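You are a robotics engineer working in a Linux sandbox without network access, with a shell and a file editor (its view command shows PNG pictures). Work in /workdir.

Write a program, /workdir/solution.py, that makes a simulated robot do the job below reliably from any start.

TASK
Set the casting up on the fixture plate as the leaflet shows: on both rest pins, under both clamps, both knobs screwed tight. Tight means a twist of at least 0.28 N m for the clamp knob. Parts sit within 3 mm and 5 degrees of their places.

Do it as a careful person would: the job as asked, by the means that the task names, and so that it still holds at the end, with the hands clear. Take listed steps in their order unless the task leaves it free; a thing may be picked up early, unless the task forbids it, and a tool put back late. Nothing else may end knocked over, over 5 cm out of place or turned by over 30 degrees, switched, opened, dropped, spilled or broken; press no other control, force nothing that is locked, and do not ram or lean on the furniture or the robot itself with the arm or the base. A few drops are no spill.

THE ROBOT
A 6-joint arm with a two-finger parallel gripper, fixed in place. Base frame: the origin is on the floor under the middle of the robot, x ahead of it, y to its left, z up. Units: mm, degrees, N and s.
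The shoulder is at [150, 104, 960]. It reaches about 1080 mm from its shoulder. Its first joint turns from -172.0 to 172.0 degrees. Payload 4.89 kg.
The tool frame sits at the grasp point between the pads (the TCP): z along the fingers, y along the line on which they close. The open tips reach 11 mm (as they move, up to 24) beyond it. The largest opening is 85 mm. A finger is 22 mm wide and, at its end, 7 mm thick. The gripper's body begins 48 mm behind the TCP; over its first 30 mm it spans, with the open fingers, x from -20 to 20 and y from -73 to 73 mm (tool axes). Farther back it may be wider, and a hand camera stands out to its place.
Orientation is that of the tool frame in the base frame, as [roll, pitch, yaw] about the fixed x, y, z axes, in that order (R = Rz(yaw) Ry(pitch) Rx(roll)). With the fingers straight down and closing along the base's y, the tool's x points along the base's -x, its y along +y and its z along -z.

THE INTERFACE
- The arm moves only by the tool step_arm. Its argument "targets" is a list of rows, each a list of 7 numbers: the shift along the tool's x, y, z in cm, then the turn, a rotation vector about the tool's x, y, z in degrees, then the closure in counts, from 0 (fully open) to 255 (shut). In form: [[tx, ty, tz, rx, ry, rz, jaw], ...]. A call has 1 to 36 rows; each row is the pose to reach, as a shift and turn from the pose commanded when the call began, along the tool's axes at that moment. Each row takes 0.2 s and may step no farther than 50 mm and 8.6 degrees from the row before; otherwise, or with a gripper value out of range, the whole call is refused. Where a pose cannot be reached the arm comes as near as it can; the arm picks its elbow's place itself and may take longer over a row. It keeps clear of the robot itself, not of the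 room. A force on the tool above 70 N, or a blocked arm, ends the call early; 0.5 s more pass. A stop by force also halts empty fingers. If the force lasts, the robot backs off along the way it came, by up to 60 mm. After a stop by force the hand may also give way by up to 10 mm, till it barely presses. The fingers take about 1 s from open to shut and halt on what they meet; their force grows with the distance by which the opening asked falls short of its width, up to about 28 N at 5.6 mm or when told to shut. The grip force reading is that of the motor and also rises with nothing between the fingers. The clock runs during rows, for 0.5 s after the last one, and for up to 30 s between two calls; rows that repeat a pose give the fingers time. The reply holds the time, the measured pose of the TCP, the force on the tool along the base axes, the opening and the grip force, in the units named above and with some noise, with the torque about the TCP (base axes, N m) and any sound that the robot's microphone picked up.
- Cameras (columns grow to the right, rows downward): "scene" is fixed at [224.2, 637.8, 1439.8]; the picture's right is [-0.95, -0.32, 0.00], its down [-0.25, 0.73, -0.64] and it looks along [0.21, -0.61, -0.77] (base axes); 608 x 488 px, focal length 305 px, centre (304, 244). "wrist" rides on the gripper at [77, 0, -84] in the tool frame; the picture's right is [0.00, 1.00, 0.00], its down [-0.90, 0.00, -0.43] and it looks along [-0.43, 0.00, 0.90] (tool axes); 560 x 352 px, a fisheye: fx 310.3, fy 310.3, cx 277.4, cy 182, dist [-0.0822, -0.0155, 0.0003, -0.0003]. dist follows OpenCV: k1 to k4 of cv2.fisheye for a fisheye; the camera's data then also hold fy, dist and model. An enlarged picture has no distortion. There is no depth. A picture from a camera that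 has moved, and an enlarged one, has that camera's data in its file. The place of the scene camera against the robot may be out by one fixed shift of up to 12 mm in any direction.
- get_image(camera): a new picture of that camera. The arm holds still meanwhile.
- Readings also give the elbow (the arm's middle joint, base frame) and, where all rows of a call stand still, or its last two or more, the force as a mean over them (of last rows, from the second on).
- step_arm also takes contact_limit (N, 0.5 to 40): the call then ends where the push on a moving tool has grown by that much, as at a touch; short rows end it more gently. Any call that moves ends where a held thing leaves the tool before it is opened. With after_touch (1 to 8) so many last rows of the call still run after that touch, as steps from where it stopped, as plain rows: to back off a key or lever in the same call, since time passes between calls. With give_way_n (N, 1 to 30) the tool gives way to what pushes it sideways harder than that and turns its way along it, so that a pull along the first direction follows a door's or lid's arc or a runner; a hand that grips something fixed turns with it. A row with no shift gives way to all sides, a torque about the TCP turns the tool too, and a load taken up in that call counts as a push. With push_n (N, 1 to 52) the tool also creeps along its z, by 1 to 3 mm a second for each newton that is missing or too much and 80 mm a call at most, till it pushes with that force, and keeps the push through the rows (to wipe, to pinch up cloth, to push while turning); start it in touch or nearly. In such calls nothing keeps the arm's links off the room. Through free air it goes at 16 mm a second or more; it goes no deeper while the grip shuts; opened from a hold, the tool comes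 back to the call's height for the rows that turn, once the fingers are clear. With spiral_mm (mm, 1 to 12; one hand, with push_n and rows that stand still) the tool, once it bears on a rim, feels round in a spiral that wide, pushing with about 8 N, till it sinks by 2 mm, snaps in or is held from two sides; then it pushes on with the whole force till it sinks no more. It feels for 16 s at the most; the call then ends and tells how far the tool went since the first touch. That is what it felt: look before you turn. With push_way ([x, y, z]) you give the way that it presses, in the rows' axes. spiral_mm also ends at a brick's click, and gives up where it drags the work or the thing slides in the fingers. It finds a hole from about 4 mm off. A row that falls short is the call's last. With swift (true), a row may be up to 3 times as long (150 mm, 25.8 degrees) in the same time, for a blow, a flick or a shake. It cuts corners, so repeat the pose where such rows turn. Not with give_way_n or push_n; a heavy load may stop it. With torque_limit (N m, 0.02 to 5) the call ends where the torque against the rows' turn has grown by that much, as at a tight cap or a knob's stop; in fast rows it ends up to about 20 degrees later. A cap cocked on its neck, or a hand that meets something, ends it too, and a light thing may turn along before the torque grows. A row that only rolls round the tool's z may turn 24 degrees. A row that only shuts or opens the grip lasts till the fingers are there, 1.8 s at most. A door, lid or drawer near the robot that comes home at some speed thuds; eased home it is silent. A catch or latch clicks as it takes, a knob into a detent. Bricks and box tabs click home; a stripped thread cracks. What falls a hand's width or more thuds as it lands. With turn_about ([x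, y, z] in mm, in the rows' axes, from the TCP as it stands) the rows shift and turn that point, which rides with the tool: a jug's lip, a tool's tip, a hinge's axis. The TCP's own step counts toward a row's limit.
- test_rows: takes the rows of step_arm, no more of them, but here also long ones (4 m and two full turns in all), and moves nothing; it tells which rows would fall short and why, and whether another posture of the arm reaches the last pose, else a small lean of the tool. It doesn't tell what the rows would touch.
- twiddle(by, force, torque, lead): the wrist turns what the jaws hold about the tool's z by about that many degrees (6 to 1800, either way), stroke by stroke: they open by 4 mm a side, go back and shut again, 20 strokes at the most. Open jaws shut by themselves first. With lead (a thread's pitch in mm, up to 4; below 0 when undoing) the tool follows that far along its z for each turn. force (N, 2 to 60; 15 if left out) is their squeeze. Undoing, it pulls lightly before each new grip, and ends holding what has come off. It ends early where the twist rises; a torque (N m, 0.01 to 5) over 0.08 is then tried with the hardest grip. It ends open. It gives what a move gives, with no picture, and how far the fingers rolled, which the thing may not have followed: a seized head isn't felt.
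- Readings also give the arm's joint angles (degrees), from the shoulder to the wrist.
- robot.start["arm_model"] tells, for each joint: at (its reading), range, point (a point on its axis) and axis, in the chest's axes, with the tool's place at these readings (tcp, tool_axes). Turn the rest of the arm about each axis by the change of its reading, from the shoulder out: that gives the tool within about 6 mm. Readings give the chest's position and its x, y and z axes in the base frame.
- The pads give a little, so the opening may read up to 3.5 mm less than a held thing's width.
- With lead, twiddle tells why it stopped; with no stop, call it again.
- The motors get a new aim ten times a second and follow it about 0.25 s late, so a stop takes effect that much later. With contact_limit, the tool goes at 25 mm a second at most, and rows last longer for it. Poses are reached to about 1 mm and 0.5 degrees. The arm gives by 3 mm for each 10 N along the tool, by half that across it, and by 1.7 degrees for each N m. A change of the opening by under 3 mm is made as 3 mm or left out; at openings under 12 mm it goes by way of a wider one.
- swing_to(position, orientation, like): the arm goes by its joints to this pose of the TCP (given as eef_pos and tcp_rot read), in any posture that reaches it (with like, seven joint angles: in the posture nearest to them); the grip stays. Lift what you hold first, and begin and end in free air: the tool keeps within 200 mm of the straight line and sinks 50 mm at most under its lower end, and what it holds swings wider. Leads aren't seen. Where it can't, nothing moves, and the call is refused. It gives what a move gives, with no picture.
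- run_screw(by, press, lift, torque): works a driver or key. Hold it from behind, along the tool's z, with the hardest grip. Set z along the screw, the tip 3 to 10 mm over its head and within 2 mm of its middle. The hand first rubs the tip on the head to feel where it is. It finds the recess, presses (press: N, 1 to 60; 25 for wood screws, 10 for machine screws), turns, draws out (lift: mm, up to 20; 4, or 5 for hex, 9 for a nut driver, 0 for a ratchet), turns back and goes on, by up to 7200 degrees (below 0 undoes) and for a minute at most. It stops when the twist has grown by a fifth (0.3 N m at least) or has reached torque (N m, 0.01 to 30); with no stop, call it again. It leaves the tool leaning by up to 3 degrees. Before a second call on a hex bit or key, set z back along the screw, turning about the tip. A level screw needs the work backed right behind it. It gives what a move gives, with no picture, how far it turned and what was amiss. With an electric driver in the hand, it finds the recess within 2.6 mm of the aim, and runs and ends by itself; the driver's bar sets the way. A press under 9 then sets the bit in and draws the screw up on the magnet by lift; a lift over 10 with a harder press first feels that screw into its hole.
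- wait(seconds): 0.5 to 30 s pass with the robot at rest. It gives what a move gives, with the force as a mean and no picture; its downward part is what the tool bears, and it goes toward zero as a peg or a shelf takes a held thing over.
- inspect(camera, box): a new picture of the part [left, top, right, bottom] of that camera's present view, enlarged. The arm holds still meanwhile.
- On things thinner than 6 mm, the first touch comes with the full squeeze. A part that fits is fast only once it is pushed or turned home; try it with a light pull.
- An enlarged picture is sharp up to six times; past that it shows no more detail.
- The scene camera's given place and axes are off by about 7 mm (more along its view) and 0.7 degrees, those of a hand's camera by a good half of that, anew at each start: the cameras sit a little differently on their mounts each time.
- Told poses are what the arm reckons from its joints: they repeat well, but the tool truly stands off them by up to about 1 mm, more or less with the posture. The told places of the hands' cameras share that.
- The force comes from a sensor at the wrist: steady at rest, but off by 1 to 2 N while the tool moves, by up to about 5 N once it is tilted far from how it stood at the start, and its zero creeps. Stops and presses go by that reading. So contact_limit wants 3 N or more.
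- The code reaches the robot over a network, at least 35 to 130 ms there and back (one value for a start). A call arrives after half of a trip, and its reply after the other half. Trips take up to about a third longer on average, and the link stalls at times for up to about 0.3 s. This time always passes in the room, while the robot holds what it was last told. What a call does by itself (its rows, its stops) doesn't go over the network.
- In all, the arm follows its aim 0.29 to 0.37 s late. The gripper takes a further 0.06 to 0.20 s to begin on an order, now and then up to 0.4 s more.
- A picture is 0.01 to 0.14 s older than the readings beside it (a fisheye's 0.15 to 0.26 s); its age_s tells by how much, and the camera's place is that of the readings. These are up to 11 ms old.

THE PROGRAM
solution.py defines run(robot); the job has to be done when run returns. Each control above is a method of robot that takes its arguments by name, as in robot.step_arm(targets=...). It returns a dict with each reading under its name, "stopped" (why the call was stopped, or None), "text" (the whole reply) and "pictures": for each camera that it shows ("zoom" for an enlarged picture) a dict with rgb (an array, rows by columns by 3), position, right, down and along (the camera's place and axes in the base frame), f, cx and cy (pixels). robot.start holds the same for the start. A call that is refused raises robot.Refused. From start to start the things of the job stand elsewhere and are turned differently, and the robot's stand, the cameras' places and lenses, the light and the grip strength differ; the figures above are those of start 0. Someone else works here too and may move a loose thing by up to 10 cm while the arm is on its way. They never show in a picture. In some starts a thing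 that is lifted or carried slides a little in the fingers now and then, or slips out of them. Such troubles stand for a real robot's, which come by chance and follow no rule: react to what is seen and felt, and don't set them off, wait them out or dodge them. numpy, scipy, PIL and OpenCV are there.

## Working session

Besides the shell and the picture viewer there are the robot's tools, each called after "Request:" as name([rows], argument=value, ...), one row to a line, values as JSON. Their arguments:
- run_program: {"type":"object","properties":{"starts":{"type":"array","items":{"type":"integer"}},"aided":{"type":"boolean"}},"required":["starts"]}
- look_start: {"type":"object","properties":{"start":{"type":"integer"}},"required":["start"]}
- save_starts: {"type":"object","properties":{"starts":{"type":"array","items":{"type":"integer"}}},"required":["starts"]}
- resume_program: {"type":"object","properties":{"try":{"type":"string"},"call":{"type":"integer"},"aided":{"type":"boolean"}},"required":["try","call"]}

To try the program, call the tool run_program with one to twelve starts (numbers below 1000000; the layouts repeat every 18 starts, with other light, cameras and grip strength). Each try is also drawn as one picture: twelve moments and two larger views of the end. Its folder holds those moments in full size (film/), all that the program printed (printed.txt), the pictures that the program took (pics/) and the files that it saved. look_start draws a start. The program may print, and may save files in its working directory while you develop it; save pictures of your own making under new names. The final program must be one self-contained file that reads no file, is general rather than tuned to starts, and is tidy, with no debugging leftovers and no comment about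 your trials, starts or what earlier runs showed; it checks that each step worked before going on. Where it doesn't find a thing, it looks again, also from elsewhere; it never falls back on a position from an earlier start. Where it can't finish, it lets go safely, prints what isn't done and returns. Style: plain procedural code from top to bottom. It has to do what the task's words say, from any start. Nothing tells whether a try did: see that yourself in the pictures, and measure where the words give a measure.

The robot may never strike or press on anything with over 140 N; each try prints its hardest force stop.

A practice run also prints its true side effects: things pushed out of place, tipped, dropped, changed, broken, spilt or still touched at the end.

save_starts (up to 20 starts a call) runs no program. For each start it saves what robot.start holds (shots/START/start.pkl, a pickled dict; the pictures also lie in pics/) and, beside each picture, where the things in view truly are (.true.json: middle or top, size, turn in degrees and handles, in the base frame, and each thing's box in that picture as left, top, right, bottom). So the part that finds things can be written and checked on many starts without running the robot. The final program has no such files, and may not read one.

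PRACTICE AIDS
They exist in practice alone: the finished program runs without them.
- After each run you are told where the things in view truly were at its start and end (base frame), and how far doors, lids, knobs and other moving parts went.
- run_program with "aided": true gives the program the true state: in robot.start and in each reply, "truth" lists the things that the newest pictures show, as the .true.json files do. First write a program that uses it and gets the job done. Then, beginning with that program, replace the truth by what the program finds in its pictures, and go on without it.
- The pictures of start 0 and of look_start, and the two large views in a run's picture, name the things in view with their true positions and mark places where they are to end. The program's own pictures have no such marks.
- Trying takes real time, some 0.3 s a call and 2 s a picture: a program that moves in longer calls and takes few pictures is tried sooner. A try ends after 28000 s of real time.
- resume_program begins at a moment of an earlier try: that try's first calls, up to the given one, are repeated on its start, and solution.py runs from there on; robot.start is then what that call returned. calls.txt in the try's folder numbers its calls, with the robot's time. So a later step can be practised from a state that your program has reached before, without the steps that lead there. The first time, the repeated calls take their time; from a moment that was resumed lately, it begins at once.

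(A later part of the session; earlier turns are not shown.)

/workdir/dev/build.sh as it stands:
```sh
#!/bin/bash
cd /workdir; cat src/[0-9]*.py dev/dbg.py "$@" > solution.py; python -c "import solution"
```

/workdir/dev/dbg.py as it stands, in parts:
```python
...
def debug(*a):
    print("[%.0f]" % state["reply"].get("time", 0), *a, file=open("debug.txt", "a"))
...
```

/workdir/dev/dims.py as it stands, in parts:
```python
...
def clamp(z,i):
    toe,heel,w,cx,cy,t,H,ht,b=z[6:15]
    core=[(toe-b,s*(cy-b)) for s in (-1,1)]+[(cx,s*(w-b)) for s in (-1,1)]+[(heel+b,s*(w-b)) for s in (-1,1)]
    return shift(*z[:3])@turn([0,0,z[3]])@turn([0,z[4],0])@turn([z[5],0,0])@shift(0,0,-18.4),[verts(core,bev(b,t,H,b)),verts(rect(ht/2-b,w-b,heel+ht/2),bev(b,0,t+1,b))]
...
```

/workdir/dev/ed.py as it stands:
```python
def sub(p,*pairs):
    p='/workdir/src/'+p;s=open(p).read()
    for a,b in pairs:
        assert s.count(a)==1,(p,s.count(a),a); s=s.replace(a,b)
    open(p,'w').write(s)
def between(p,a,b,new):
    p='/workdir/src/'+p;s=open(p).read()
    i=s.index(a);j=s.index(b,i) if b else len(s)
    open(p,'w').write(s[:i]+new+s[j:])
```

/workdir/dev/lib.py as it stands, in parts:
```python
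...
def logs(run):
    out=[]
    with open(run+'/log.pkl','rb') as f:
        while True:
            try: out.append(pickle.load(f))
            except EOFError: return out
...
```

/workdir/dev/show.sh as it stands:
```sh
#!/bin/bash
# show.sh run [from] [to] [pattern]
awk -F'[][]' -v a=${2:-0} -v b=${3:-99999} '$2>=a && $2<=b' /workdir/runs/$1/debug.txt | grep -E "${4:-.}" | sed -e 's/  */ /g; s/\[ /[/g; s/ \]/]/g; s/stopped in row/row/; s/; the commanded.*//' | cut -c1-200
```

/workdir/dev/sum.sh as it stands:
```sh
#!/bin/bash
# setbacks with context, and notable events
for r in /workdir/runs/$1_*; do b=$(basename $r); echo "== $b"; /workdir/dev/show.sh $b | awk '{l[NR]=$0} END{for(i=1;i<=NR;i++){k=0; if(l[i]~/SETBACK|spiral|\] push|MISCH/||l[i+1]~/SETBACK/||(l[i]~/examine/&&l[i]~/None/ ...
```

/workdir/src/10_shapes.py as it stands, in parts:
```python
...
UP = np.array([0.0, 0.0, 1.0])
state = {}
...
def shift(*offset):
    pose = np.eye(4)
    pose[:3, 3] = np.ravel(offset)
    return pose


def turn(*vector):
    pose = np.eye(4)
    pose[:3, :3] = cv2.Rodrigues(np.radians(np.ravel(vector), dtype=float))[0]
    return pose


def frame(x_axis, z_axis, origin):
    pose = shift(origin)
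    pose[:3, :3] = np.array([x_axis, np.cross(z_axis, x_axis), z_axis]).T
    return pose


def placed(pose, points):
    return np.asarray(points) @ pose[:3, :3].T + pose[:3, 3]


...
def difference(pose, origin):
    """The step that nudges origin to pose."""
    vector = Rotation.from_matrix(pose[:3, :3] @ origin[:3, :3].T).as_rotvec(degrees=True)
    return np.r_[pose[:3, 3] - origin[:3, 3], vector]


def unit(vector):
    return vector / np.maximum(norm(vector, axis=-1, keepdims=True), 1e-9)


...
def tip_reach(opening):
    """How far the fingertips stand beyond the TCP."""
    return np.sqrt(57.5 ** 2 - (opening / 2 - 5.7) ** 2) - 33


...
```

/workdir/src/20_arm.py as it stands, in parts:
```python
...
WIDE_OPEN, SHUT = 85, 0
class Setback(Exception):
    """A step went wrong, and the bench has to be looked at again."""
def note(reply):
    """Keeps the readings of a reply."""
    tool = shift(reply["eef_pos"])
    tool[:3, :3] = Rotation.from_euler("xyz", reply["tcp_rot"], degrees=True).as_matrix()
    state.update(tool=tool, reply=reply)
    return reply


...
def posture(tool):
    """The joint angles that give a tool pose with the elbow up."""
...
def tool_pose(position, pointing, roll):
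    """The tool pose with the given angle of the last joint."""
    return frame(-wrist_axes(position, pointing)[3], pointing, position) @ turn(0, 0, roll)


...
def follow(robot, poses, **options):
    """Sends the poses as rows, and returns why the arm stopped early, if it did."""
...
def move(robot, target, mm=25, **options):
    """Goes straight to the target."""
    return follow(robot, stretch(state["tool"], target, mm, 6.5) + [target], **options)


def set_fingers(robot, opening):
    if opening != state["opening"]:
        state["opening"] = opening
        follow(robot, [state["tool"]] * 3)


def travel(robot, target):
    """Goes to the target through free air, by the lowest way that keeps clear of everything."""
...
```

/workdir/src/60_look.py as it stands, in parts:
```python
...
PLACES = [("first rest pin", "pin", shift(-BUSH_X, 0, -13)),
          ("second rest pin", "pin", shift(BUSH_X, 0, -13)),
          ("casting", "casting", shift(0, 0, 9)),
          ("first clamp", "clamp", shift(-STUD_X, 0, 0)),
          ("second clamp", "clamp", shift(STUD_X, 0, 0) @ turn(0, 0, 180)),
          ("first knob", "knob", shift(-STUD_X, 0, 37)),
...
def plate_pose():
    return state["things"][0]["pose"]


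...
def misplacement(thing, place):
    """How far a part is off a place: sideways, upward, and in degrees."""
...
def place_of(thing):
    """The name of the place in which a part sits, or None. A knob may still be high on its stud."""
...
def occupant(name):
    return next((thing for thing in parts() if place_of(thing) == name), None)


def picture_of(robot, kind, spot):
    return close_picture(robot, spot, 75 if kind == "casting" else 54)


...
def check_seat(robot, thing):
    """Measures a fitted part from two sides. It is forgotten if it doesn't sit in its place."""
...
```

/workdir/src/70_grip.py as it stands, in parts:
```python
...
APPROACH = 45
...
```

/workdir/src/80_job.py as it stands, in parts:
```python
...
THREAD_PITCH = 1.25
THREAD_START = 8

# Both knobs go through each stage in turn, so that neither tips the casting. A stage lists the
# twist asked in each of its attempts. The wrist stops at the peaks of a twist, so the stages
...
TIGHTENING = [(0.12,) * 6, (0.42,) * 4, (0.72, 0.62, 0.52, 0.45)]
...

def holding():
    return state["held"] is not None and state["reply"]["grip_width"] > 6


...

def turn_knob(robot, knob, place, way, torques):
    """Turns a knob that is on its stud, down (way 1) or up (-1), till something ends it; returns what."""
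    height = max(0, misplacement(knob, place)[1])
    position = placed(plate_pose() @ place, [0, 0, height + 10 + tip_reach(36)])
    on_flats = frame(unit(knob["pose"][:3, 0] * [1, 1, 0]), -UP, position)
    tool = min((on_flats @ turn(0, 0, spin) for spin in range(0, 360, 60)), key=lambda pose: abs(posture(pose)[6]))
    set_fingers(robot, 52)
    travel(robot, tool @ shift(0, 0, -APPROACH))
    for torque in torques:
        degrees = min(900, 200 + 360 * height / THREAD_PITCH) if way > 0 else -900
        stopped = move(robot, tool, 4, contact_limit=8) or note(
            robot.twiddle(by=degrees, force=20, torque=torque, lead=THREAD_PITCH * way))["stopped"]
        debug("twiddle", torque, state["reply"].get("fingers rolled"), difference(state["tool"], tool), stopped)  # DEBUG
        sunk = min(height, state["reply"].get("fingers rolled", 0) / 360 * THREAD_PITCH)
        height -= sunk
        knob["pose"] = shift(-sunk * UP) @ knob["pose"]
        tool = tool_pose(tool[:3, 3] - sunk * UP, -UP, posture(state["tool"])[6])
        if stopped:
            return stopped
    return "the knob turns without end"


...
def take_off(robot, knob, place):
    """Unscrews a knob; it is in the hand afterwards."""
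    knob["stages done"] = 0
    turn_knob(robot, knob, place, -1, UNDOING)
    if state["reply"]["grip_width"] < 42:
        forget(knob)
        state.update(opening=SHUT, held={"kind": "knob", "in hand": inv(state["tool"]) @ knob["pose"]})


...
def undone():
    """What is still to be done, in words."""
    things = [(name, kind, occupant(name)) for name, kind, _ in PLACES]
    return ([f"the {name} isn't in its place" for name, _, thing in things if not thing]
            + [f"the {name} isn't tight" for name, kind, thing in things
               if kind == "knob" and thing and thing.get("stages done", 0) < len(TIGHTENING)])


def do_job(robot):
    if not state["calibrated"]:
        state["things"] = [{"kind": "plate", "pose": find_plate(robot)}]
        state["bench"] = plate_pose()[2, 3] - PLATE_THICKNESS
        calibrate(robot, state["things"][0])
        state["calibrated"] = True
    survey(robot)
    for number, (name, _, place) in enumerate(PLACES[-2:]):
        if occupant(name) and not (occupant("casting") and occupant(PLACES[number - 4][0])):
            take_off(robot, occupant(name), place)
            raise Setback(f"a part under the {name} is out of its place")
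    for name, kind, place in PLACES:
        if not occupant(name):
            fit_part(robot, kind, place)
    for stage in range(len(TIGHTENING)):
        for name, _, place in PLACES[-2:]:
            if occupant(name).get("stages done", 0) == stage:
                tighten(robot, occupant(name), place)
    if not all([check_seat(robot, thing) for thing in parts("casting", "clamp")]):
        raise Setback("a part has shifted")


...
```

```bash
cd /workdir; grep -h PROOF runs/024_*/debug.txt; dev/sum.sh 024 | cut -c1-150
```

```text
[1236] PROOF first knob 0.18/0 0.26/0 0.32/-1 0.42/-2 0.33/-2 0.33/-3 0.30/-4 0.42/-5 0.39/-6 0.44/-6 0.39/-7 0.34/-8 0.40/-9 0.39/-10 after -10.0
[1316] PROOF second knob -0.03/0 0.23/0 0.20/-1 0.24/-1 0.27/-2 0.25/-3 0.34/-4 0.43/-5 0.36/-6 0.25/-7 0.40/-7 0.42/-8 0.32/-9 0.39/-10 after -10.0
[1294] PROOF first knob 0.03/0 0.36/0 0.46/-1 0.27/-2 0.34/-3 0.23/-4 0.43/-5 0.24/-5 0.30/-6 0.35/-7 0.53/-8 after -8.0
[1375] PROOF second knob 0.02/0 0.19/-1 0.21/-2 0.31/-3 0.24/-4 0.35/-4 0.32/-5 0.28/-6 0.25/-7 0.32/-8 0.35/-9 0.46/-10 0.34/-11 0.33/-12 after -12.0
[1107] PROOF first knob 0.20/0 0.27/0 0.33/-1 0.11/-2 0.50/-3 0.10/-4 0.18/-4 0.15/-5 0.48/-6 0.52/-7 after -7.0
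[1176] PROOF second knob 0.25/0 0.44/-1 0.33/-2 0.38/-3 0.42/-3 0.39/-4 0.35/-5 0.35/-6 0.38/-7 0.26/-8 0.26/-9 0.53/-10 after -10.0
[1038] PROOF first knob 0.24/0 0.28/-1 0.36/-2 0.18/-3 0.54/-3 after -3.0
[1096] PROOF second knob 0.14/0 0.24/0 0.38/0 0.25/-1 0.32/-2 0.41/-3 0.39/-3 0.28/-4 0.52/-6 after -6.0
[1074] PROOF first knob 0.17/0 0.27/-1 0.24/-1 0.32/-2 0.38/-3 0.33/-4 0.30/-4 0.33/-5 0.44/-6 0.45/-7 0.54/-8 after -8.0
[1152] PROOF second knob 0.26/-1 0.22/-1 0.33/-2 0.26/-3 0.40/-3 0.38/-4 0.29/-5 0.42/-6 0.28/-7 0.29/-8 0.48/-9 0.30/-9 0.42/-10 0.55/-11 after -11.0
[1070] PROOF first knob 0.11/0 0.13/0 0.14/0 0.40/-1 0.29/-2 0.26/-2 0.42/-3 0.22/-4 0.52/-5 after -5.0
[1152] PROOF second knob 0.17/0 0.35/-1 0.18/-2 0.20/-2 0.32/-3 0.30/-4 0.27/-5 0.37/-6 0.32/-7 0.39/-8 0.18/-9 0.45/-9 0.36/-10 0.40/-11 after -11.0
== 024_start120
[188] check [0. -0. 0. 0. 0. 0.] 0.0 err [-78.81 10.07 5.46] tilt 0.2/62
[188] SETBACK the pin is no longer where it was
== 024_start121
[333] in hand clamp [-0.45 -0.78 1.16 -0.08 -0.38 -0.24] 0.61 0.63 err [1.64 -0.47 -0.32] tilt 8.0/5 err [2.6 -0.73 -1.33] tilt 8.1/5
[340] in hand clamp [0.05 -0.17 0.02 -0.03 -0.08 -0.01] 0.56 0.56 err [0.99 -2.3 -1.99] tilt 0.0/6 err [0.93 -2.49 -2.01] tilt 0.1/6
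[340] SETBACK the part in the hand doesn't look as it should
[528] seat knob first knob 0.69 [0.42 6.72 0.45] err [-0.03 0.38 -0.77] tilt 0.4/0 [-75, -165, -0.3, -0.3] 45
[536] check [-3.96 5.99 0.01 -0.01 -0. -7.92] 0.04 err [-73.85 -41.36 -1.24] tilt 0.2/54
[536] SETBACK the knob is no longer where it was
== 024_start122
[280] in hand pin [-0.58 -0.21 1.77 0. 0.3 -0.] 0.7 0.89 err [-0.22 -0.91 1.5] tilt 0.4/0 err [0.38 -0.57 -0.28] tilt 0.5/0
== 024_start123
== 024_start124
== 024_start125
[261] push [0.06 0.07 1.69 0.11 -0.18 -0.19] [-0.2, 0.4, 2.1] 
[392] in hand knob [-0.01 -0. 2.92 0.02 -0.6 -0.12] 0.15 0.93 err [0.02 -0.01 2.89] tilt 0.3/0 err [0.08 -0.15 -0.03] tilt 0.6/0
```

```bash
cd /workdir; ls dev; ls runs | sed 's/_start.*//' | uniq -c | tr '\n' ' '; grep -l -i crack runs/*/debug.txt runs/*/printed.txt 2>/dev/null | head; dev/show.sh 024_start123 400 2000 "twiddle|seat knob" | cut -c1-170; grep -n twiddle runs/024_start123/calls.txt
```

```text
a.png
arm.py
b.png
base.py
build.sh
cal0.py
cal1.py
cal12.npy
cal12b.npy
cal12c.npy
cal12d.npy
cal2.py
cal3.py
cal4.py
casting.png
cat.py
clamp.png
clampT.npy
dbg.py
dims.py
dims2.py
e.py
ed.py
final.sh
geo.py
knob.png
lib.py
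m0.png
m1.png
m2.png
m_drop.py
m_odd.py
m_off.py
m_probe.py
m_proof.py
mont.py
o0.png
o1.png
o2.png
o3.png
o4.png
o5.png
o6.png
o7.png
ov.py
pin.png
run_data.py
run_x1.py
run_x2.py
run_x3.py
run_x4.py
run_x5.py
show.sh
sum.sh
t_body.py
t_cam.py
t_col.py
t_fit.py
t_gap.py
t_guess.py
t_hand.py
t_hole.py
t_j.py
t_leaf.py
t_pin.py
t_plan.py
t_rec.py
t_rec2.py
t_stands.py
t_views.py
t_wide.py
t_wide0.py
util.py
v_tag.py
x_res.py
yaws.py
      1 002       1 003       1 004       1 005       3 006      12 007       2 008       1 009       1 010       4 011       1 012       8 013       1 014      12 015       8 016       6 017       8 018       2 019       1 021      12 022       2 023       6 024 [443] seat knob second knob 0.98 [0.5 7.08 0.6] err [-0.19 -0.61 -0.29] tilt 0.6/0 [-50, -81, -0.6, 0.4] 39
[519] twiddle 0.12 900.0 [0.4 0.41 -2.13 0.64 -0.19 0.87] None
[588] twiddle 0.12 900.0 [0.7 0.31 -1.11 0.39 0.59 0.75] None
[616] twiddle 0.12 151.0 [0.4 0.31 0.12 0.3 0.64 15.54] the twist at the wrist rose to the torque asked for
[630] seat knob first knob 0.88 [0.46 0.28 1.1] err [-0.09 -0.13 -0.09] tilt 1.1/0 [147, -81, -0.6, -0.6] 28
[711] twiddle 0.12 900.0 [-0.4 -0.43 -1.88 -0.4 0.32 0.37] None
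[780] twiddle 0.12 900.0 [-0.1 -0.33 -0.76 -0.14 0.79 0.36] None
[799] twiddle 0.12 122.0 [-0.3 -0.13 -1.13 0.27 0.18 -101.39] the twist at the wrist rose to the torque asked for
[813] seat knob second knob 0.93 [0.6 0.11 0.78] err [-0.44 -0.45 -0.26] tilt 0.8/0 [147, 119, -0.6, -0.6] 59
[836] twiddle 0.42 7.0 [-0.3 0.01 -0.48 0.38 0.45 -17.81] the twist at the wrist rose to the torque asked for
[849] seat knob first knob 0.98 [0.38 0.16 1.37] err [-0.3 0.06 -0.21] tilt 1.4/0 [128, 119, -0.6, -0.6] 9
[876] twiddle 0.42 7.0 [0.1 -0.63 0.19 0.2 -0.03 -17.61] the twist at the wrist rose to the torque asked for
[889] seat knob second knob 0.85 [0.92 0.26 0.93] err [-0.53 -0.84 -0.11] tilt 0.9/0 [128, 100, -0.6, -0.6] 40
[914] twiddle 0.72 7.0 [-0.2 0.21 -0.16 0.41 -0.07 -9.46] the twist at the wrist rose to the torque asked for
[927] seat knob first knob 0.98 [0.31 0.8 1.04] err [-0.21 -0.18 0.43] tilt 1.0/0 [118, 100, -0.6, -0.6] 58
[951] twiddle 0.72 7.0 [0.1 -0.23 -0.46 0.07 -0.31 -18.98] the twist at the wrist rose to the torque asked for
[965] seat knob second knob 0.95 [0.45 0.08 0.95] err [-0.28 -0.5 -0.29] tilt 1.0/0 [118, 79, -0.6, -0.6] 21
203:203 519.0 s twiddle
205:205 587.9 s twiddle
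207:207 616.2 s twiddle
219:219 710.9 s twiddle
221:221 780.2 s twiddle
223:223 799.0 s twiddle
234:234 835.7 s twiddle
246:246 876.0 s twiddle
257:257 913.6 s twiddle
268:268 951.3 s twiddle
```

```bash
cd /workdir/dev; cat > m_curve.py <<'E'
def run(robot):
    start = robot.start
    state.update({"shoulder": np.array([60., 0, 960]), "held": None, "opening": 52, "mount": np.eye(4)})
    note(start)
    def yaw():
        r = robot.get_image(camera="wrist")
        t = min((t for t in r["truth"] if t["name"] == "clamp knob"), key=lambda t: norm(state["tool"][:3, 3] - t["centre"]))
        c = min((t for t in r["truth"] if t["name"] == "heel clamp"), key=lambda t: norm(state["tool"][:3, 3] - t["centre"]))
        state["t"] = t
        return t["yaw"], t["centre"][2], c["yaw"]
    def twist(n):
        v = [note(robot.wait(seconds=.5))["torque"][2] for _ in range(n)]
        return np.array([np.mean(v), np.std(v), np.mean(v[:n // 2]) - np.mean(v[n // 2:])])
    debug("zero", twist(30), yaw(), state["t"])
    debug(state["reply"]["text"])
    tool = state["tool"]
    set_fingers(robot, SHUT)
    debug("shut", twist(16), yaw())
    for k in range(14):
        note(robot.step_arm(targets=[[0, 0, 0, 0, 0, a, 255] for a in (1, 2, 3, 4)]))
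        debug(4 * k + 4, state["reply"]["torque"][2], twist(16), yaw(), state["reply"]["grip_width"])
    for torque in (.5, .6, .72, .85, 1, 1.2, 1.4, 1.6, 1.8, 2, 2.5, 3, 4):
        r = note(robot.twiddle(by=200, force=20, torque=torque, lead=1.25))
        debug("twiddle", torque, r.get("fingers rolled"), r["stopped"], r.get("heard"), yaw())
    debug(r["text"])
E
./build.sh dev/m_curve.py
```

```text
(no output)
```

Request:
resume_program(try="024_start123", call=233, aided=true)

```text
start 123: the program ran to its end; ended at 1416 s after 327 calls; force stops 0; side effects: none; picture: runs/025_start123/film.png
truly, at the start (base frame, mm): bearing casting middle [357.0, 571.0, 763.0], turned 126.0 degrees; rest pin middle [351.0, 452.0, 765.0], turned -137.0 degrees; heel clamp middle [502.0, 282.0, 756.0], turned -165.0 degrees; rest pin middle [468.0, 726.0, 765.0], turned -58.0 degrees; heel clamp middle [822.0, 290.0, 756.0], turned -178.0 degrees; clamp knob middle [643.0, 557.0, 762.0], turned 25.0 degrees; clamp knob middle [739.0, 520.0, 762.0], turned 34.0 degrees
truly, at the end (base frame, mm): bearing casting middle [581.0, 456.0, 792.0], turned -31.0 degrees; heel clamp middle [514.0, 496.0, 787.0], turned 149.0 degrees; heel clamp middle [649.0, 416.0, 787.0], turned -31.0 degrees; clamp knob middle [646.0, 418.0, 819.0], turned 119.0 degrees; clamp knob middle [517.0, 494.0, 819.0], turned 67.0 degrees; leaflet middle [767.0, 673.0, 881.0], turned -32.0 degrees
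```

```bash
cd /workdir; cat $(ls -dt runs/* | head -1)/debug.txt | cut -c1-420
```

```text
[854] zero [0.03 0.01 0.01] (147.0, 819.0, 149.0) {'name': 'clamp knob', 'centre': [517.0, 494.0, 819.0], 'size': [39.0, 36.0, 27.0], 'yaw': 147.0, 'tilt': 0, 'foot_top_z': [805.0, 832.0]}
[854] time: 854.4
eef_pos: [516.4, 493.6, 838.8]
tcp_rot: [179.9, -0.2, -152.0]
contact_force: [1.2, 0.2, -0.4]
mean force: [1.03, 0.19, -0.41]
torque: [-0.02, 0.19, 0.03]
grip_width: 52.4
finger_force: 0.0
joint angles: [35.7, 34.6, 0.0, 91.2, 125.6, 89.9, 7.7]
elbow: [251.9, 146.0, 1310.0]
chest position: [0.0, -0.0, 960.0]
chest axes: [[1.0, 0.0, 0.0], [0.0, 1.0, 0.0], [0.0, 0.0, 1.0]]
[874] shut [0.09 0.1  0.04] (148.0, 819.0, 149.0)
[893] 4 0.08 [ 0.08  0.17 -0.  ] (144.0, 819.0, 149.0) 36.0
[913] 8 0.04 [0.1  0.07 0.07] (140.0, 819.0, 149.0) 36.0
[932] 12 0.23 [0.13 0.09 0.03] (137.0, 819.0, 149.0) 36.0
[951] 16 0.33 [ 0.17  0.14 -0.1 ] (132.0, 819.0, 149.0) 36.0
[970] 20 0.49 [0.22 0.16 0.16] (129.0, 819.0, 149.0) 36.0
[989] 24 0.68 [0.23 0.14 0.09] (125.0, 819.0, 149.0) 36.0
[1008] 28 0.78 [0.25 0.15 0.04] (121.0, 819.0, 149.0) 36.0
[1027] 32 0.73 [0.27 0.11 0.05] (117.0, 819.0, 149.0) 36.0
[1046] 36 0.79 [0.3  0.12 0.08] (113.0, 819.0, 149.0) 36.0
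[1065] 40 0.81 [0.28 0.09 0.04] (109.0, 819.0, 149.0) 36.0
[1084] 44 0.79 [0.38 0.12 0.12] (105.0, 819.0, 149.0) 36.0
[1103] 48 0.93 [0.39 0.1  0.11] (101.0, 819.0, 149.0) 36.0
[1122] 52 1.16 [0.43 0.06 0.05] (98.0, 819.0, 149.0) 36.4
[1141] 56 1.13 [0.46 0.08 0.06] (94.0, 819.0, 149.0) 36.4
[1154] twiddle 0.5 0.0 the twist at the wrist rose to the torque asked for None (92.0, 819.0, 149.0)
[1168] twiddle 0.6 0.0 the twist at the wrist rose to the torque asked for None (92.0, 819.0, 149.0)
[1181] twiddle 0.72 0.0 the twist at the wrist rose to the torque asked for None (91.0, 819.0, 149.0)
[1195] twiddle 0.85 0.0 the twist at the wrist rose to the torque asked for None (90.0, 819.0, 149.0)
[1208] twiddle 1 0.0 the twist at the wrist rose to the torque asked for None (89.0, 819.0, 149.0)
[1222] twiddle 1.2 0.0 the twist at the wrist rose to the torque asked for None (88.0, 819.0, 149.0)
[1254] twiddle 1.4 200.0 None None (84.0, 819.0, 149.0)
[1275] twiddle 1.6 200.0 None None (81.0, 819.0, 149.0)
[1296] twiddle 1.8 200.0 None None (79.0, 819.0, 149.0)
[1316] twiddle 2 200.0 None None (76.0, 819.0, 149.0)
[1355] twiddle 2.5 190.0 it turns too hard, or the strokes slip, at about 1.49 N m None (73.0, 819.0, 149.0)
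[1386] twiddle 3 170.0 it turns too hard, or the strokes slip, at about 1.63 N m None (70.0, 819.0, 149.0)
[1416] twiddle 4 170.0 it turns too hard, or the strokes slip, at about 1.67 N m None (67.0, 819.0, 149.0)
[1416] time: 1415.9
eef_pos: [517.2, 494.3, 834.0]
tcp_rot: [179.8, -0.7, -142.4]
contact_force: [0.7, 0.2, -1.0]
mean force: [0.6, 0.18, -0.65]
torque: [-0.06, 0.11, -0.01]
grip_width: 56.4
finger_force: 0.0
joint angles: [35.7, 35.2, 0.0, 90.7, 125.3, 89.8, -1.9]
elbow: [255.1, 148.9, 1307.0]
chest position: [0.0, -0.0, 960.0]
chest axes: [[1.0, 0.0, 0.0], [0.0, 1.0, 0.0], [0.0, 0.0, 1.0]]
fingers rolled: 170.0
strokes: 4
stopped: it turns too hard, or the strokes slip, at about 1.67 N m
```

```bash
cd /workdir/dev; grep -h twiddle ../runs/0{15,22,24}_*/debug.txt | awk '{print $3}' | sort | uniq -c; python - <<'E'
s=open('m_curve.py').read()
i=s.index('    debug("zero"')
s=s[:i]+'''    set_fingers(robot, SHUT)
    def roll(total, rows):
        note(robot.step_arm(targets=[[0, 0, 0, 0, 0, total * (k + 1) / rows, 255] for k in range(rows)]))
        first = state["reply"]["torque"][2], state["reply"]["tcp_rot"][2]
        v = [note(robot.wait(seconds=.5))["torque"][2] for _ in range(8)]
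        debug(total, rows, first, v, state["reply"]["tcp_rot"][2], yaw()[0])
    roll(24, 12)
    for total, rows in [(3, 36), (3, 12), (3, 3), (3, 1), (3, 36), (3, 12), (3, 3), (3, 1), (-3, 36), (-3, 12), (-3, 3), (-3, 1), (-3, 36), (-3, 12), (-3, 3), (-3, 1), (-10, 5), (-10, 5), (-10, 5), (-10, 5), (10, 5), (10, 5), (10, 5), (10, 5)]:
        roll(total, rows)
'''
open('m_curve2.py','w').write(s)
E
./build.sh dev/m_curve2.py
```

```text
    174 0.12
     58 0.42
     58 0.72
```

Request:
resume_program(try="024_start123", call=233, aided=true)

```text
start 123: the program ran to its end; ended at 1116 s after 251 calls; force stops 0; side effects: fx knob1 is still touched; picture: runs/026_start123/film.png
truly, at the start (base frame, mm): bearing casting middle [357.0, 571.0, 763.0], turned 126.0 degrees; rest pin middle [351.0, 452.0, 765.0], turned -137.0 degrees; heel clamp middle [502.0, 282.0, 756.0], turned -165.0 degrees; rest pin middle [468.0, 726.0, 765.0], turned -58.0 degrees; heel clamp middle [822.0, 290.0, 756.0], turned -178.0 degrees; clamp knob middle [643.0, 557.0, 762.0], turned 25.0 degrees; clamp knob middle [739.0, 520.0, 762.0], turned 34.0 degrees
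truly, at the end (base frame, mm): bearing casting middle [581.0, 456.0, 792.0], turned -31.0 degrees; heel clamp middle [514.0, 496.0, 787.0], turned 149.0 degrees; clamp knob middle [646.0, 418.0, 819.0], turned 119.0 degrees; clamp knob middle [517.0, 494.0, 819.0], turned 125.0 degrees; leaflet middle [767.0, 673.0, 881.0], turned -32.0 degrees
```

```bash
cd /workdir; cat $(ls -dt runs/* | head -1)/debug.txt | cut -c1-420
```

```text
[836] 24 12 (0.78, -174.9) [0.39, 0.35, 0.22, 0.21, 0.2, 0.23, 0.24, 0.24] -175.9 125.0
[852] 3 36 (0.5, -178.5) [0.28, 0.24, 0.3, 0.27, 0.23, 0.16, 0.22, 0.27] -178.9 122.0
[864] 3 12 (0.58, 178.8) [0.44, 0.27, 0.33, 0.29, 0.26, 0.26, 0.24, 0.27] 178.1 119.0
[874] 3 3 (0.86, 176.0) [0.37, 0.3, 0.4, 0.23, 0.32, 0.29, 0.23, 0.34] 175.3 116.0
[884] 3 1 (0.88, 173.3) [0.44, 0.36, 0.35, 0.32, 0.27, 0.38, 0.34, 0.3] 172.2 113.0
[901] 3 36 (0.44, 169.8) [0.31, 0.37, 0.3, 0.45, 0.25, 0.23, 0.27, 0.39] 169.4 110.0
[913] 3 12 (0.75, 167.1) [0.56, 0.47, 0.38, 0.4, 0.3, 0.41, 0.47, 0.31] 166.4 107.0
[923] 3 3 (1.04, 164.6) [0.51, 0.49, 0.36, 0.41, 0.51, 0.37, 0.35, 0.49] 163.4 105.0
[933] 3 1 (1.09, 161.9) [0.59, 0.51, 0.35, 0.38, 0.53, 0.39, 0.35, 0.48] 160.6 102.0
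[949] -3 36 (-0.22, 162.3) [-0.29, -0.19, -0.21, -0.17, -0.23, -0.21, -0.23, -0.21] 162.6 102.0
[961] -3 12 (-0.47, 164.8) [-0.19, -0.45, -0.26, -0.07, -0.03, -0.15, -0.31, 0.02] 165.5 105.0
[972] -3 3 (-0.45, 167.7) [-0.35, -0.28, -0.15, 0.06, -0.05, 0.12, 0.13, 0.07] 168.5 108.0
[981] -3 1 (-0.59, 170.1) [-0.46, -0.19, -0.17, -0.16, -0.29, -0.13, 0.04, 0.05] 171.4 111.0
[998] -3 36 (-0.34, 174.2) [-0.41, -0.06, -0.2, -0.25, -0.14, -0.12, -0.13, -0.01] 174.6 114.0
[1010] -3 12 (-0.23, 176.9) [0.0, -0.2, 0.07, 0.08, 0.06, -0.05, -0.2, -0.12] 177.5 117.0
[1020] -3 3 (-0.46, 179.6) [-0.22, -0.26, -0.27, -0.22, -0.25, -0.18, -0.25, -0.25] -179.5 120.0
[1030] -3 1 (-0.4, -177.5) [-0.36, -0.36, -0.27, -0.28, -0.12, 0.05, -0.09, 0.05] -176.5 123.0
[1040] -10 5 (-0.36, -167.0) [-0.01, -0.05, -0.24, -0.24, -0.22, 0.01, -0.03, 0.0] -166.2 134.0
[1051] -10 5 (-0.25, -156.5) [-0.16, -0.14, -0.03, 0.24, -0.11, -0.03, 0.3, -0.14] -156.1 144.0
[1061] -10 5 (-0.18, -146.5) [0.04, 0.02, 0.0, 0.03, 0.02, 0.0, 0.01, 0.02] -146.3 154.0
[1073] -10 5 (-0.04, -136.4) [-0.04, -0.03, -0.03, -0.04, -0.04, -0.03, -0.03, -0.04] -136.4 164.0
[1084] 10 5 (0.08, -146.2) [0.08, 0.05, 0.08, 0.06, 0.05, 0.06, 0.07, 0.06] -146.2 154.0
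[1095] 10 5 (0.31, -155.8) [0.06, -0.16, -0.13, -0.12, -0.13, -0.1, -0.14, -0.13] -156.1 144.0
[1105] 10 5 (0.45, -165.5) [0.32, 0.18, 0.19, 0.16, 0.16, 0.18, 0.16, 0.16] -166.1 134.0
[1116] 10 5 (0.59, -175.2) [0.3, 0.18, 0.16, 0.06, 0.33, 0.2, 0.07, 0.39] -175.9 125.0
```

```bash
cd /workdir; cp -r src keep/src_024; cd dev; cat > e.py <<'E'
from ed import *
between('80_job.py','# Both knobs go through each stage','\n\ndef holding','''# Twists in N m. The knobs are tightened in stages, by turns, so that neither tips the casting:
# they are spun down to each of the first twists, and then pulled tight with a good margin.
SPINNING_DOWN, UNDOING = (0.12, 0.42), 1.5
STAGES = len(SPINNING_DOWN) + 1
TIGHT = 0.28
''')
between('80_job.py','def turn_knob(','    if state["reply"]["grip_width"] < 42','''def go_over_knob(robot, knob, place):
    """Brings the open hand over a knob that is on its stud. Returns the tool pose that grips it."""
    position = placed(plate_pose() @ place, [0, 0, max(0, misplacement(knob, place)[1]) + 10 + tip_reach(36)])
    on_flats = frame(unit(knob["pose"][:3, 0] * [1, 1, 0]), -UP, position)
    tool = min((on_flats @ turn(0, 0, spin) for spin in range(0, 360, 60)), key=lambda pose: abs(posture(pose)[6]))
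    set_fingers(robot, ROUND_KNOB)
    travel(robot, tool @ shift(0, 0, -APPROACH))
    return tool


def spin_knob(robot, knob, place, way, torque):
    """Spins a knob down (way 1) or up (-1) its stud, till something ends it; returns what."""
    height, tool = max(0, misplacement(knob, place)[1]), go_over_knob(robot, knob, place)
    for _ in range(6):
        degrees = min(900, 200 + 360 * height / THREAD_PITCH) if way > 0 else -900
        stopped = move(robot, tool, 4, contact_limit=8) or note(
            robot.twiddle(by=degrees, force=20, torque=torque, lead=THREAD_PITCH * way))["stopped"]
        debug("twiddle", torque, state["reply"].get("fingers rolled"), difference(state["tool"], tool), stopped)  # DEBUG
        sunk = min(height, state["reply"].get("fingers rolled", 0) / 360 * THREAD_PITCH)
        height -= sunk
        knob["pose"] = shift(-sunk * UP) @ knob["pose"]
        tool = tool_pose(tool[:3, 3] - sunk * UP, -UP, posture(state["tool"])[6])
        if stopped:
            return stopped
    return "it turns without end"


def twist_at_rest(robot):
    """The twist about the upright, once the drag of turning has died away."""
    robot.wait(seconds=1.5)
    return np.mean([note(robot.wait(seconds=0.5 + k / 30))["torque"][2] for k in range(4)])


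def pull_tight(robot, knob, place):
    """Turns a snug knob on in small, slow steps. Returns the twist that it has borne at rest."""
    stopped = move(robot, go_over_knob(robot, knob, place), 4, contact_limit=8)
    if stopped:
        raise Setback(stopped)
    zero, twists, borne = twist_at_rest(robot), [], 0
    set_fingers(robot, SHUT)
    while len(twists) < 20 and borne < 1.6 * TIGHT and not stopped:
        stopped = follow(robot, [state["tool"] @ turn(0, 0, degrees) for degrees in np.linspace(0.25, 3, 12)])
        twists.append(twist_at_rest(robot) - zero)
        borne = max(borne, sum(twists[-4:]) / 4)
    debug("pull", round(zero, 2), np.array(twists), round(borne, 2), state["reply"]["grip_width"], state["reply"]["finger_force"], state["reply"]["contact_force"])  # DEBUG
    set_fingers(robot, ROUND_KNOB)
    return borne


def tighten(robot, knob, place):
    """Takes a knob through its next stage, and looks that it bears on the clamp."""
    stage = knob.get("stages done", 0)
    if stage < len(SPINNING_DOWN):
        ending = spin_knob(robot, knob, place, 1, SPINNING_DOWN[stage])
        if "rose to the torque" not in ending:
            raise Setback(f"the knob didn't screw down: {ending}")
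    else:
        twist = pull_tight(robot, knob, place)
        print(f"The {place_of(knob)} bears {twist:.2f} N m.")
        if twist < 1.25 * TIGHT:
            knob["stages done"] = stage - 1
            raise Setback("the knob didn't get tight")
    move(robot, state["tool"] @ shift(0, 0, -APPROACH), 5, contact_limit=15)
    if not check_seat(robot, knob):
        raise Setback("the knob doesn't sit in its place")
    if misplacement(knob, place)[1] > 2.2:
        take_off(robot, knob, place)
        raise Setback("the knob jammed high on its stud")
    knob["stages done"] = stage + 1


def take_off(robot, knob, place):
    """Unscrews a knob; it is in the hand afterwards."""
    knob["stages done"] = 0
    spin_knob(robot, knob, place, -1, UNDOING)
''')
sub('80_job.py',('THREAD_START = 8\n','THREAD_START = 8\nROUND_KNOB = 52\n'),
('thing.get("stages done", 0) < len(TIGHTENING)','thing.get("stages done", 0) < STAGES'),
('range(len(TIGHTENING))','range(STAGES)'))
E
python e.py; cat > m_proof.py <<'E'
_run = run
def run(robot):
    _run(robot)
    def yaw(knob):
        picture_of(robot, "knob", knob["pose"][:3, 3])
        ts = [t for t in state["truth"] if t["name"] == "clamp knob"]
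        return min(ts, key=lambda t: norm(knob["pose"][:3, 3] - t["centre"]))["yaw"]
    for name, _, place in PLACES[-2:-1]:
        knob = occupant(name)
        move(robot, go_over_knob(robot, knob, place), 4, contact_limit=8)
        zero = twist_at_rest(robot); y0 = yaw(knob)
        set_fingers(robot, SHUT)
        out = []
        for k in range(16):
            note(robot.step_arm(targets=[[0, 0, 0, 0, 0, (j + 1) / 9, 255] for j in range(36)]))
            t = twist_at_rest(robot) - zero
            out.append("%.2f/%.0f" % (t, (y0 - yaw(knob)) % 360))
        debug("PROOF", name, *out)
        for k in range(8):
            r = note(robot.twiddle(by=400, force=60, torque=2.2))
            debug("PROOF", r["stopped"], r.get("heard"), (y0 - yaw(knob)) % 360)
        move(robot, state["tool"] @ shift(0, 0, -APPROACH), 5, contact_limit=15)
E
./build.sh dev/m_proof.py; sed -n 1,22p ../src/80_job.py; python - <<'E'
from lib import *
print(sorted((round(np.median([e['state']['reply']['finger_force'] for e in logs(r) if e['tag']=='hand']),1),r.split('start')[1]) for r in glob.glob('/workdir/runs/02[24]_*')+glob.glob('/workdir/runs/01[58]_*')))
E
```

```text
# ---------------------------------------------------------- handling parts

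# How high over its place a part first meets the bush, the pins or the stud.
ENTRY = {"pin": 13, "casting": 12, "clamp": 23, "knob": 11}
THREAD_PITCH = 1.25
THREAD_START = 8
ROUND_KNOB = 52

# Twists in N m. The knobs are tightened in stages, by turns, so that neither tips the casting:
# they are spun down to each of the first twists, and then pulled tight with a good margin.
SPINNING_DOWN, UNDOING = (0.12, 0.42), 1.5
STAGES = len(SPINNING_DOWN) + 1
TIGHT = 0.28


def holding():
    return state["held"] is not None and state["reply"]["grip_width"] > 6


def measure_in_hand(robot):
    """Looks how the held part sits between the fingers, since it may have slid."""
    thing, tool = state["held"], state["tool"]
[(np.float64(21.8), '37'), (np.float64(21.9), '48'), (np.float64(22.8), '41'), (np.float64(24.9), '113'), (np.float64(26.8), '124'), (np.float64(26.8), '46'), (np.float64(26.8), '79'), (np.float64(26.9), '120'), (np.float64(27.6), '112'), (np.float64(27.7), '111'), (np.float64(27.8), '125'), (np.float64(28.8), '80'), (np.float64(31.6), '49'), (np.float64(31.8), '119'), (np.float64(32.8), '89'), (np.float64(33.8), '108'), (np.float64(33.9), '53'), (np.float64(34.7), '52'), (np.float64(34.8), '118'), (np.float64(35.7), '74'), (np.float64(36.6), '72'), (np.float64(36.7), '109'), (np.float64(36.7), '121'), (np.float64(37.6), '117'), (np.float64(37.7), '122'), (np.float64(37.7), '86'), (np.float64(39.8), '115'), (np.float64(40.6), '44'), (np.float64(41.7), '45'), (np.float64(41.8), '116'), (np.float64(42.7), '77'), (np.float64(42.7), '84'), (np.float64(42.9), '110'), (np.float64(43.0), '123'), (np.float64(43.6), '114'), (np.float64(43.8), '51'), (np.float64(44.7), '40'), (np.float64(44.7), '47')]
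```

Request:
run_program(starts=[37,48,41,40,47,52], aided=true)

```text
start 37: the program crashed; ended at 2883 s after 1386 calls; force stops 0; side effects: none; picture: runs/027_start37/film.png
truly, at the start (base frame, mm): bearing casting middle [49.0, 771.0, 746.0], turned 4.0 degrees; rest pin middle [-65.0, 588.0, 748.0], turned -163.0 degrees; heel clamp middle [358.0, 805.0, 739.0], turned -158.0 degrees; rest pin middle [97.0, 717.0, 748.0], turned 106.0 degrees; heel clamp middle [463.0, 531.0, 739.0], turned 128.0 degrees; clamp knob middle [149.0, 565.0, 744.0], turned -89.0 degrees; clamp knob middle [216.0, 797.0, 744.0], turned -62.0 degrees
truly, at the end (base frame, mm): bearing casting middle [107.0, 651.0, 775.0], turned 11.0 degrees; rest pin middle [70.0, 644.0, 755.0], turned 145.0 degrees; heel clamp middle [31.0, 636.0, 769.0], turned -170.0 degrees; rest pin middle [145.0, 658.0, 755.0], turned 18.0 degrees; heel clamp middle [184.0, 665.0, 769.0], turned 10.0 degrees; clamp knob middle [34.0, 637.0, 801.0], turned -58.0 degrees; clamp knob middle [181.0, 664.0, 801.0], turned -33.0 degrees; leaflet middle [10.0, 920.0, 863.0], turned 13.0 degrees
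The first knob bears 0.27 N m.
Setback: the knob didn't get tight
The first knob bears 0.32 N m.
Setback: the knob didn't get tight
The first knob bears 0.36 N m.
The second knob bears 0.31 N m.
Setback: the knob didn't get tight
The second knob bears 0.34 N m.
Setback: the knob didn't get tight
The second knob bears 0.34 N m.
Setback: the knob didn't get tight
The second knob bears 0.33 N m.
Setback: the knob didn't get tight
Traceback (most recent call last):
  File "solution.py", line 1585, in run
    do_job(robot)
    ~~~~~~^^^^^^^
  File "solution.py", line 1546, in do_job
    tighten(robot, occupant(name), place)
    ~~~~~~~^^^^^^^^^^^^^^^^^^^^^^^^^^^^^^
  File "solution.py", line 1500, in tighten
    raise Setback("the knob didn't get tight")
<run_path>.Setback: the knob didn't get tight

During handling of the above exception, another exception occurred:

Traceback (most recent call last):
  File "solution.py", line 1638, in run
    _run(robot)
    ~~~~^^^^^^^
  File "solution.py", line 1592, in run
    free_hand(robot)
    ~~~~~~~~~^^^^^^^
  File "solution.py", line 1565, in free_hand
    if gap(moving_solid(state["tool"]), obstacles(), 60) < 60:
       ~~~^^^^^^^^^^^^^^^^^^^^^^^^^^^^^^^^^^^^^^^^^^^^^^
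  File "solution.py", line 1634, in gap
    if _time.time() - _T0 > 4200: raise RuntimeError("dev time guard")
                                  ^^^^^^^^^^^^^^^^^^^^^^^^^^^^^^^^^^^^
RuntimeError: dev time guard

start 48: the program ran to its end; ended at 2849 s after 1214 calls; force stops 0; side effects: fx knob0 is still touched; picture: runs/027_start48/film.png
truly, at the start (base frame, mm): bearing casting middle [445.0, 695.0, 758.0], turned 171.0 degrees; rest pin middle [474.0, 443.0, 760.0], turned -172.0 degrees; heel clamp middle [413.0, 458.0, 751.0], turned 119.0 degrees; rest pin middle [689.0, 648.0, 760.0], turned -113.0 degrees; heel clamp middle [547.0, 239.0, 751.0], turned 119.0 degrees; clamp knob middle [703.0, 495.0, 756.0], turned -164.0 degrees; clamp knob middle [868.0, 307.0, 756.0], turned -114.0 degrees
truly, at the end (base frame, mm): bearing casting middle [556.0, 542.0, 787.0], turned -86.0 degrees; rest pin middle [553.0, 580.0, 767.0], turned -124.0 degrees; heel clamp middle [563.0, 463.0, 781.0], turned -86.0 degrees; rest pin middle [559.0, 504.0, 767.0], turned -81.0 degrees; heel clamp middle [550.0, 620.0, 781.0], turned 94.0 degrees; clamp knob middle [551.0, 617.0, 813.0], turned -107.0 degrees; clamp knob middle [562.0, 467.0, 813.0], turned -4.0 degrees; leaflet middle [866.0, 596.0, 875.0], turned -90.0 degrees
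The first knob bears 0.28 N m.
Setback: the knob didn't get tight
The first knob bears 0.31 N m.
Setback: the knob didn't get tight
The first knob bears 0.32 N m.
Setback: the knob didn't get tight
The first knob bears 0.34 N m.
Setback: the knob didn't get tight
The first knob bears 0.31 N m.
Setback: the knob didn't get tight
Not done: the first knob isn't tight; the second knob isn't tight

start 41: the program ran to its end; ended at 2296 s after 861 calls; force stops 0; side effects: fx knob1 is still touched; picture: runs/027_start41/film.png
truly, at the start (base frame, mm): bearing casting middle [-11.0, 544.0, 759.0], turned -88.0 degrees; rest pin middle [-23.0, 679.0, 761.0], turned 138.0 degrees; heel clamp middle [500.0, 607.0, 752.0], turned 57.0 degrees; rest pin middle [290.0, 477.0, 761.0], turned -1.0 degrees; heel clamp middle [512.0, 709.0, 752.0], turned 56.0 degrees; clamp knob middle [408.0, 459.0, 757.0], turned 167.0 degrees; clamp knob middle [288.0, 533.0, 757.0], turned -77.0 degrees
truly, at the end (base frame, mm): bearing casting middle [248.0, 636.0, 788.0], turned -176.0 degrees; heel clamp middle [170.0, 631.0, 782.0], turned -177.0 degrees; heel clamp middle [326.0, 641.0, 782.0], turned 3.0 degrees; clamp knob middle [323.0, 640.0, 814.0], turned -148.0 degrees; clamp knob middle [173.0, 631.0, 814.0], turned -30.0 degrees; leaflet middle [337.0, 921.0, 876.0], turned 19.0 degrees
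The first knob bears 0.35 N m.
The second knob bears 0.35 N m.
Setback: the knob didn't get tight
The second knob bears 0.37 N m.
The casting is clamped and both knobs are tight.

start 40: the program ran to its end; ended at 1716 s after 677 calls; force stops 0; side effects: none; picture: runs/027_start40/film.png
truly, at the start (base frame, mm): bearing casting middle [294.0, 765.0, 764.0], turned 124.0 degrees; rest pin middle [327.0, 500.0, 766.0], turned -51.0 degrees; heel clamp middle [794.0, 457.0, 757.0], turned -105.0 degrees; rest pin middle [585.0, 475.0, 761.0], turned -17.0 degrees; heel clamp middle [684.0, 363.0, 768.0], turned 3.0 degrees; clamp knob middle [627.0, 443.0, 763.0], turned -1.0 degrees; clamp knob middle [519.0, 526.0, 763.0], turned -119.0 degrees
truly, at the end (base frame, mm): bearing casting middle [480.0, 434.0, 793.0], turned -42.0 degrees; heel clamp middle [539.0, 382.0, 788.0], turned -42.0 degrees; heel clamp middle [421.0, 487.0, 788.0], turned 138.0 degrees; clamp knob middle [424.0, 484.0, 820.0], turned 51.0 degrees; clamp knob middle [536.0, 384.0, 820.0], turned -100.0 degrees; leaflet middle [619.0, 662.0, 882.0], turned -42.0 degrees
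The first knob bears 0.49 N m.
The second knob bears 0.47 N m.
The casting is clamped and both knobs are tight.

start 47: the program ran to its end; ended at 2032 s after 685 calls; force stops 0; side effects: fx knob1 is still touched; picture: runs/027_start47/film.png
truly, at the start (base frame, mm): bearing casting middle [275.0, 468.0, 748.0], turned 59.0 degrees; rest pin middle [535.0, 650.0, 750.0], turned 119.0 degrees; heel clamp middle [838.0, 556.0, 741.0], turned 160.0 degrees; rest pin middle [239.0, 855.0, 750.0], turned -164.0 degrees; heel clamp middle [410.0, 604.0, 749.0], turned 93.0 degrees; clamp knob middle [712.0, 557.0, 746.0], turned -49.0 degrees; clamp knob middle [603.0, 439.0, 746.0], turned 161.0 degrees
truly, at the end (base frame, mm): bearing casting middle [426.0, 562.0, 777.0], turned -13.0 degrees; heel clamp middle [350.0, 580.0, 771.0], turned 166.0 degrees; heel clamp middle [503.0, 545.0, 771.0], turned -13.0 degrees; clamp knob middle [499.0, 546.0, 803.0], turned 20.0 degrees; clamp knob middle [353.0, 580.0, 803.0], turned 86.0 degrees; leaflet middle [573.0, 826.0, 866.0], turned -11.0 degrees
Setback: stopped in row 8: the held thing left the tool; the commanded pose is now the measured one
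The first knob bears 0.46 N m.
The second knob bears 0.46 N m.
The casting is clamped and both knobs are tight.

start 52: the program ran to its end; ended at 2154 s after 784 calls; force stops 0; side effects: none; picture: runs/027_start52/film.png
truly, at the start (base frame, mm): bearing casting middle [362.0, 572.0, 746.0], turned 156.0 degrees; rest pin middle [465.0, 397.0, 748.0], turned 2.0 degrees; heel clamp middle [691.0, 191.0, 748.0], turned -61.0 degrees; rest pin middle [438.0, 309.0, 748.0], turned -135.0 degrees; heel clamp middle [485.0, 172.0, 739.0], turned 28.0 degrees; clamp knob middle [972.0, 174.0, 745.0], turned 143.0 degrees; clamp knob middle [724.0, 335.0, 745.0], turned 47.0 degrees
truly, at the end (base frame, mm): bearing casting middle [605.0, 279.0, 775.0], turned 138.0 degrees; heel clamp middle [664.0, 226.0, 770.0], turned -42.0 degrees; heel clamp middle [547.0, 330.0, 770.0], turned 138.0 degrees; clamp knob middle [662.0, 229.0, 802.0], turned 176.0 degrees; clamp knob middle [550.0, 329.0, 802.0], turned 80.0 degrees; leaflet middle [845.0, 488.0, 864.0], turned -51.0 degrees
Setback: stopped in row 5: the held thing left the tool; the commanded pose is now the measured one
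The first knob bears 0.45 N m.
The second knob bears 0.47 N m.
The casting is clamped and both knobs are tight.
```

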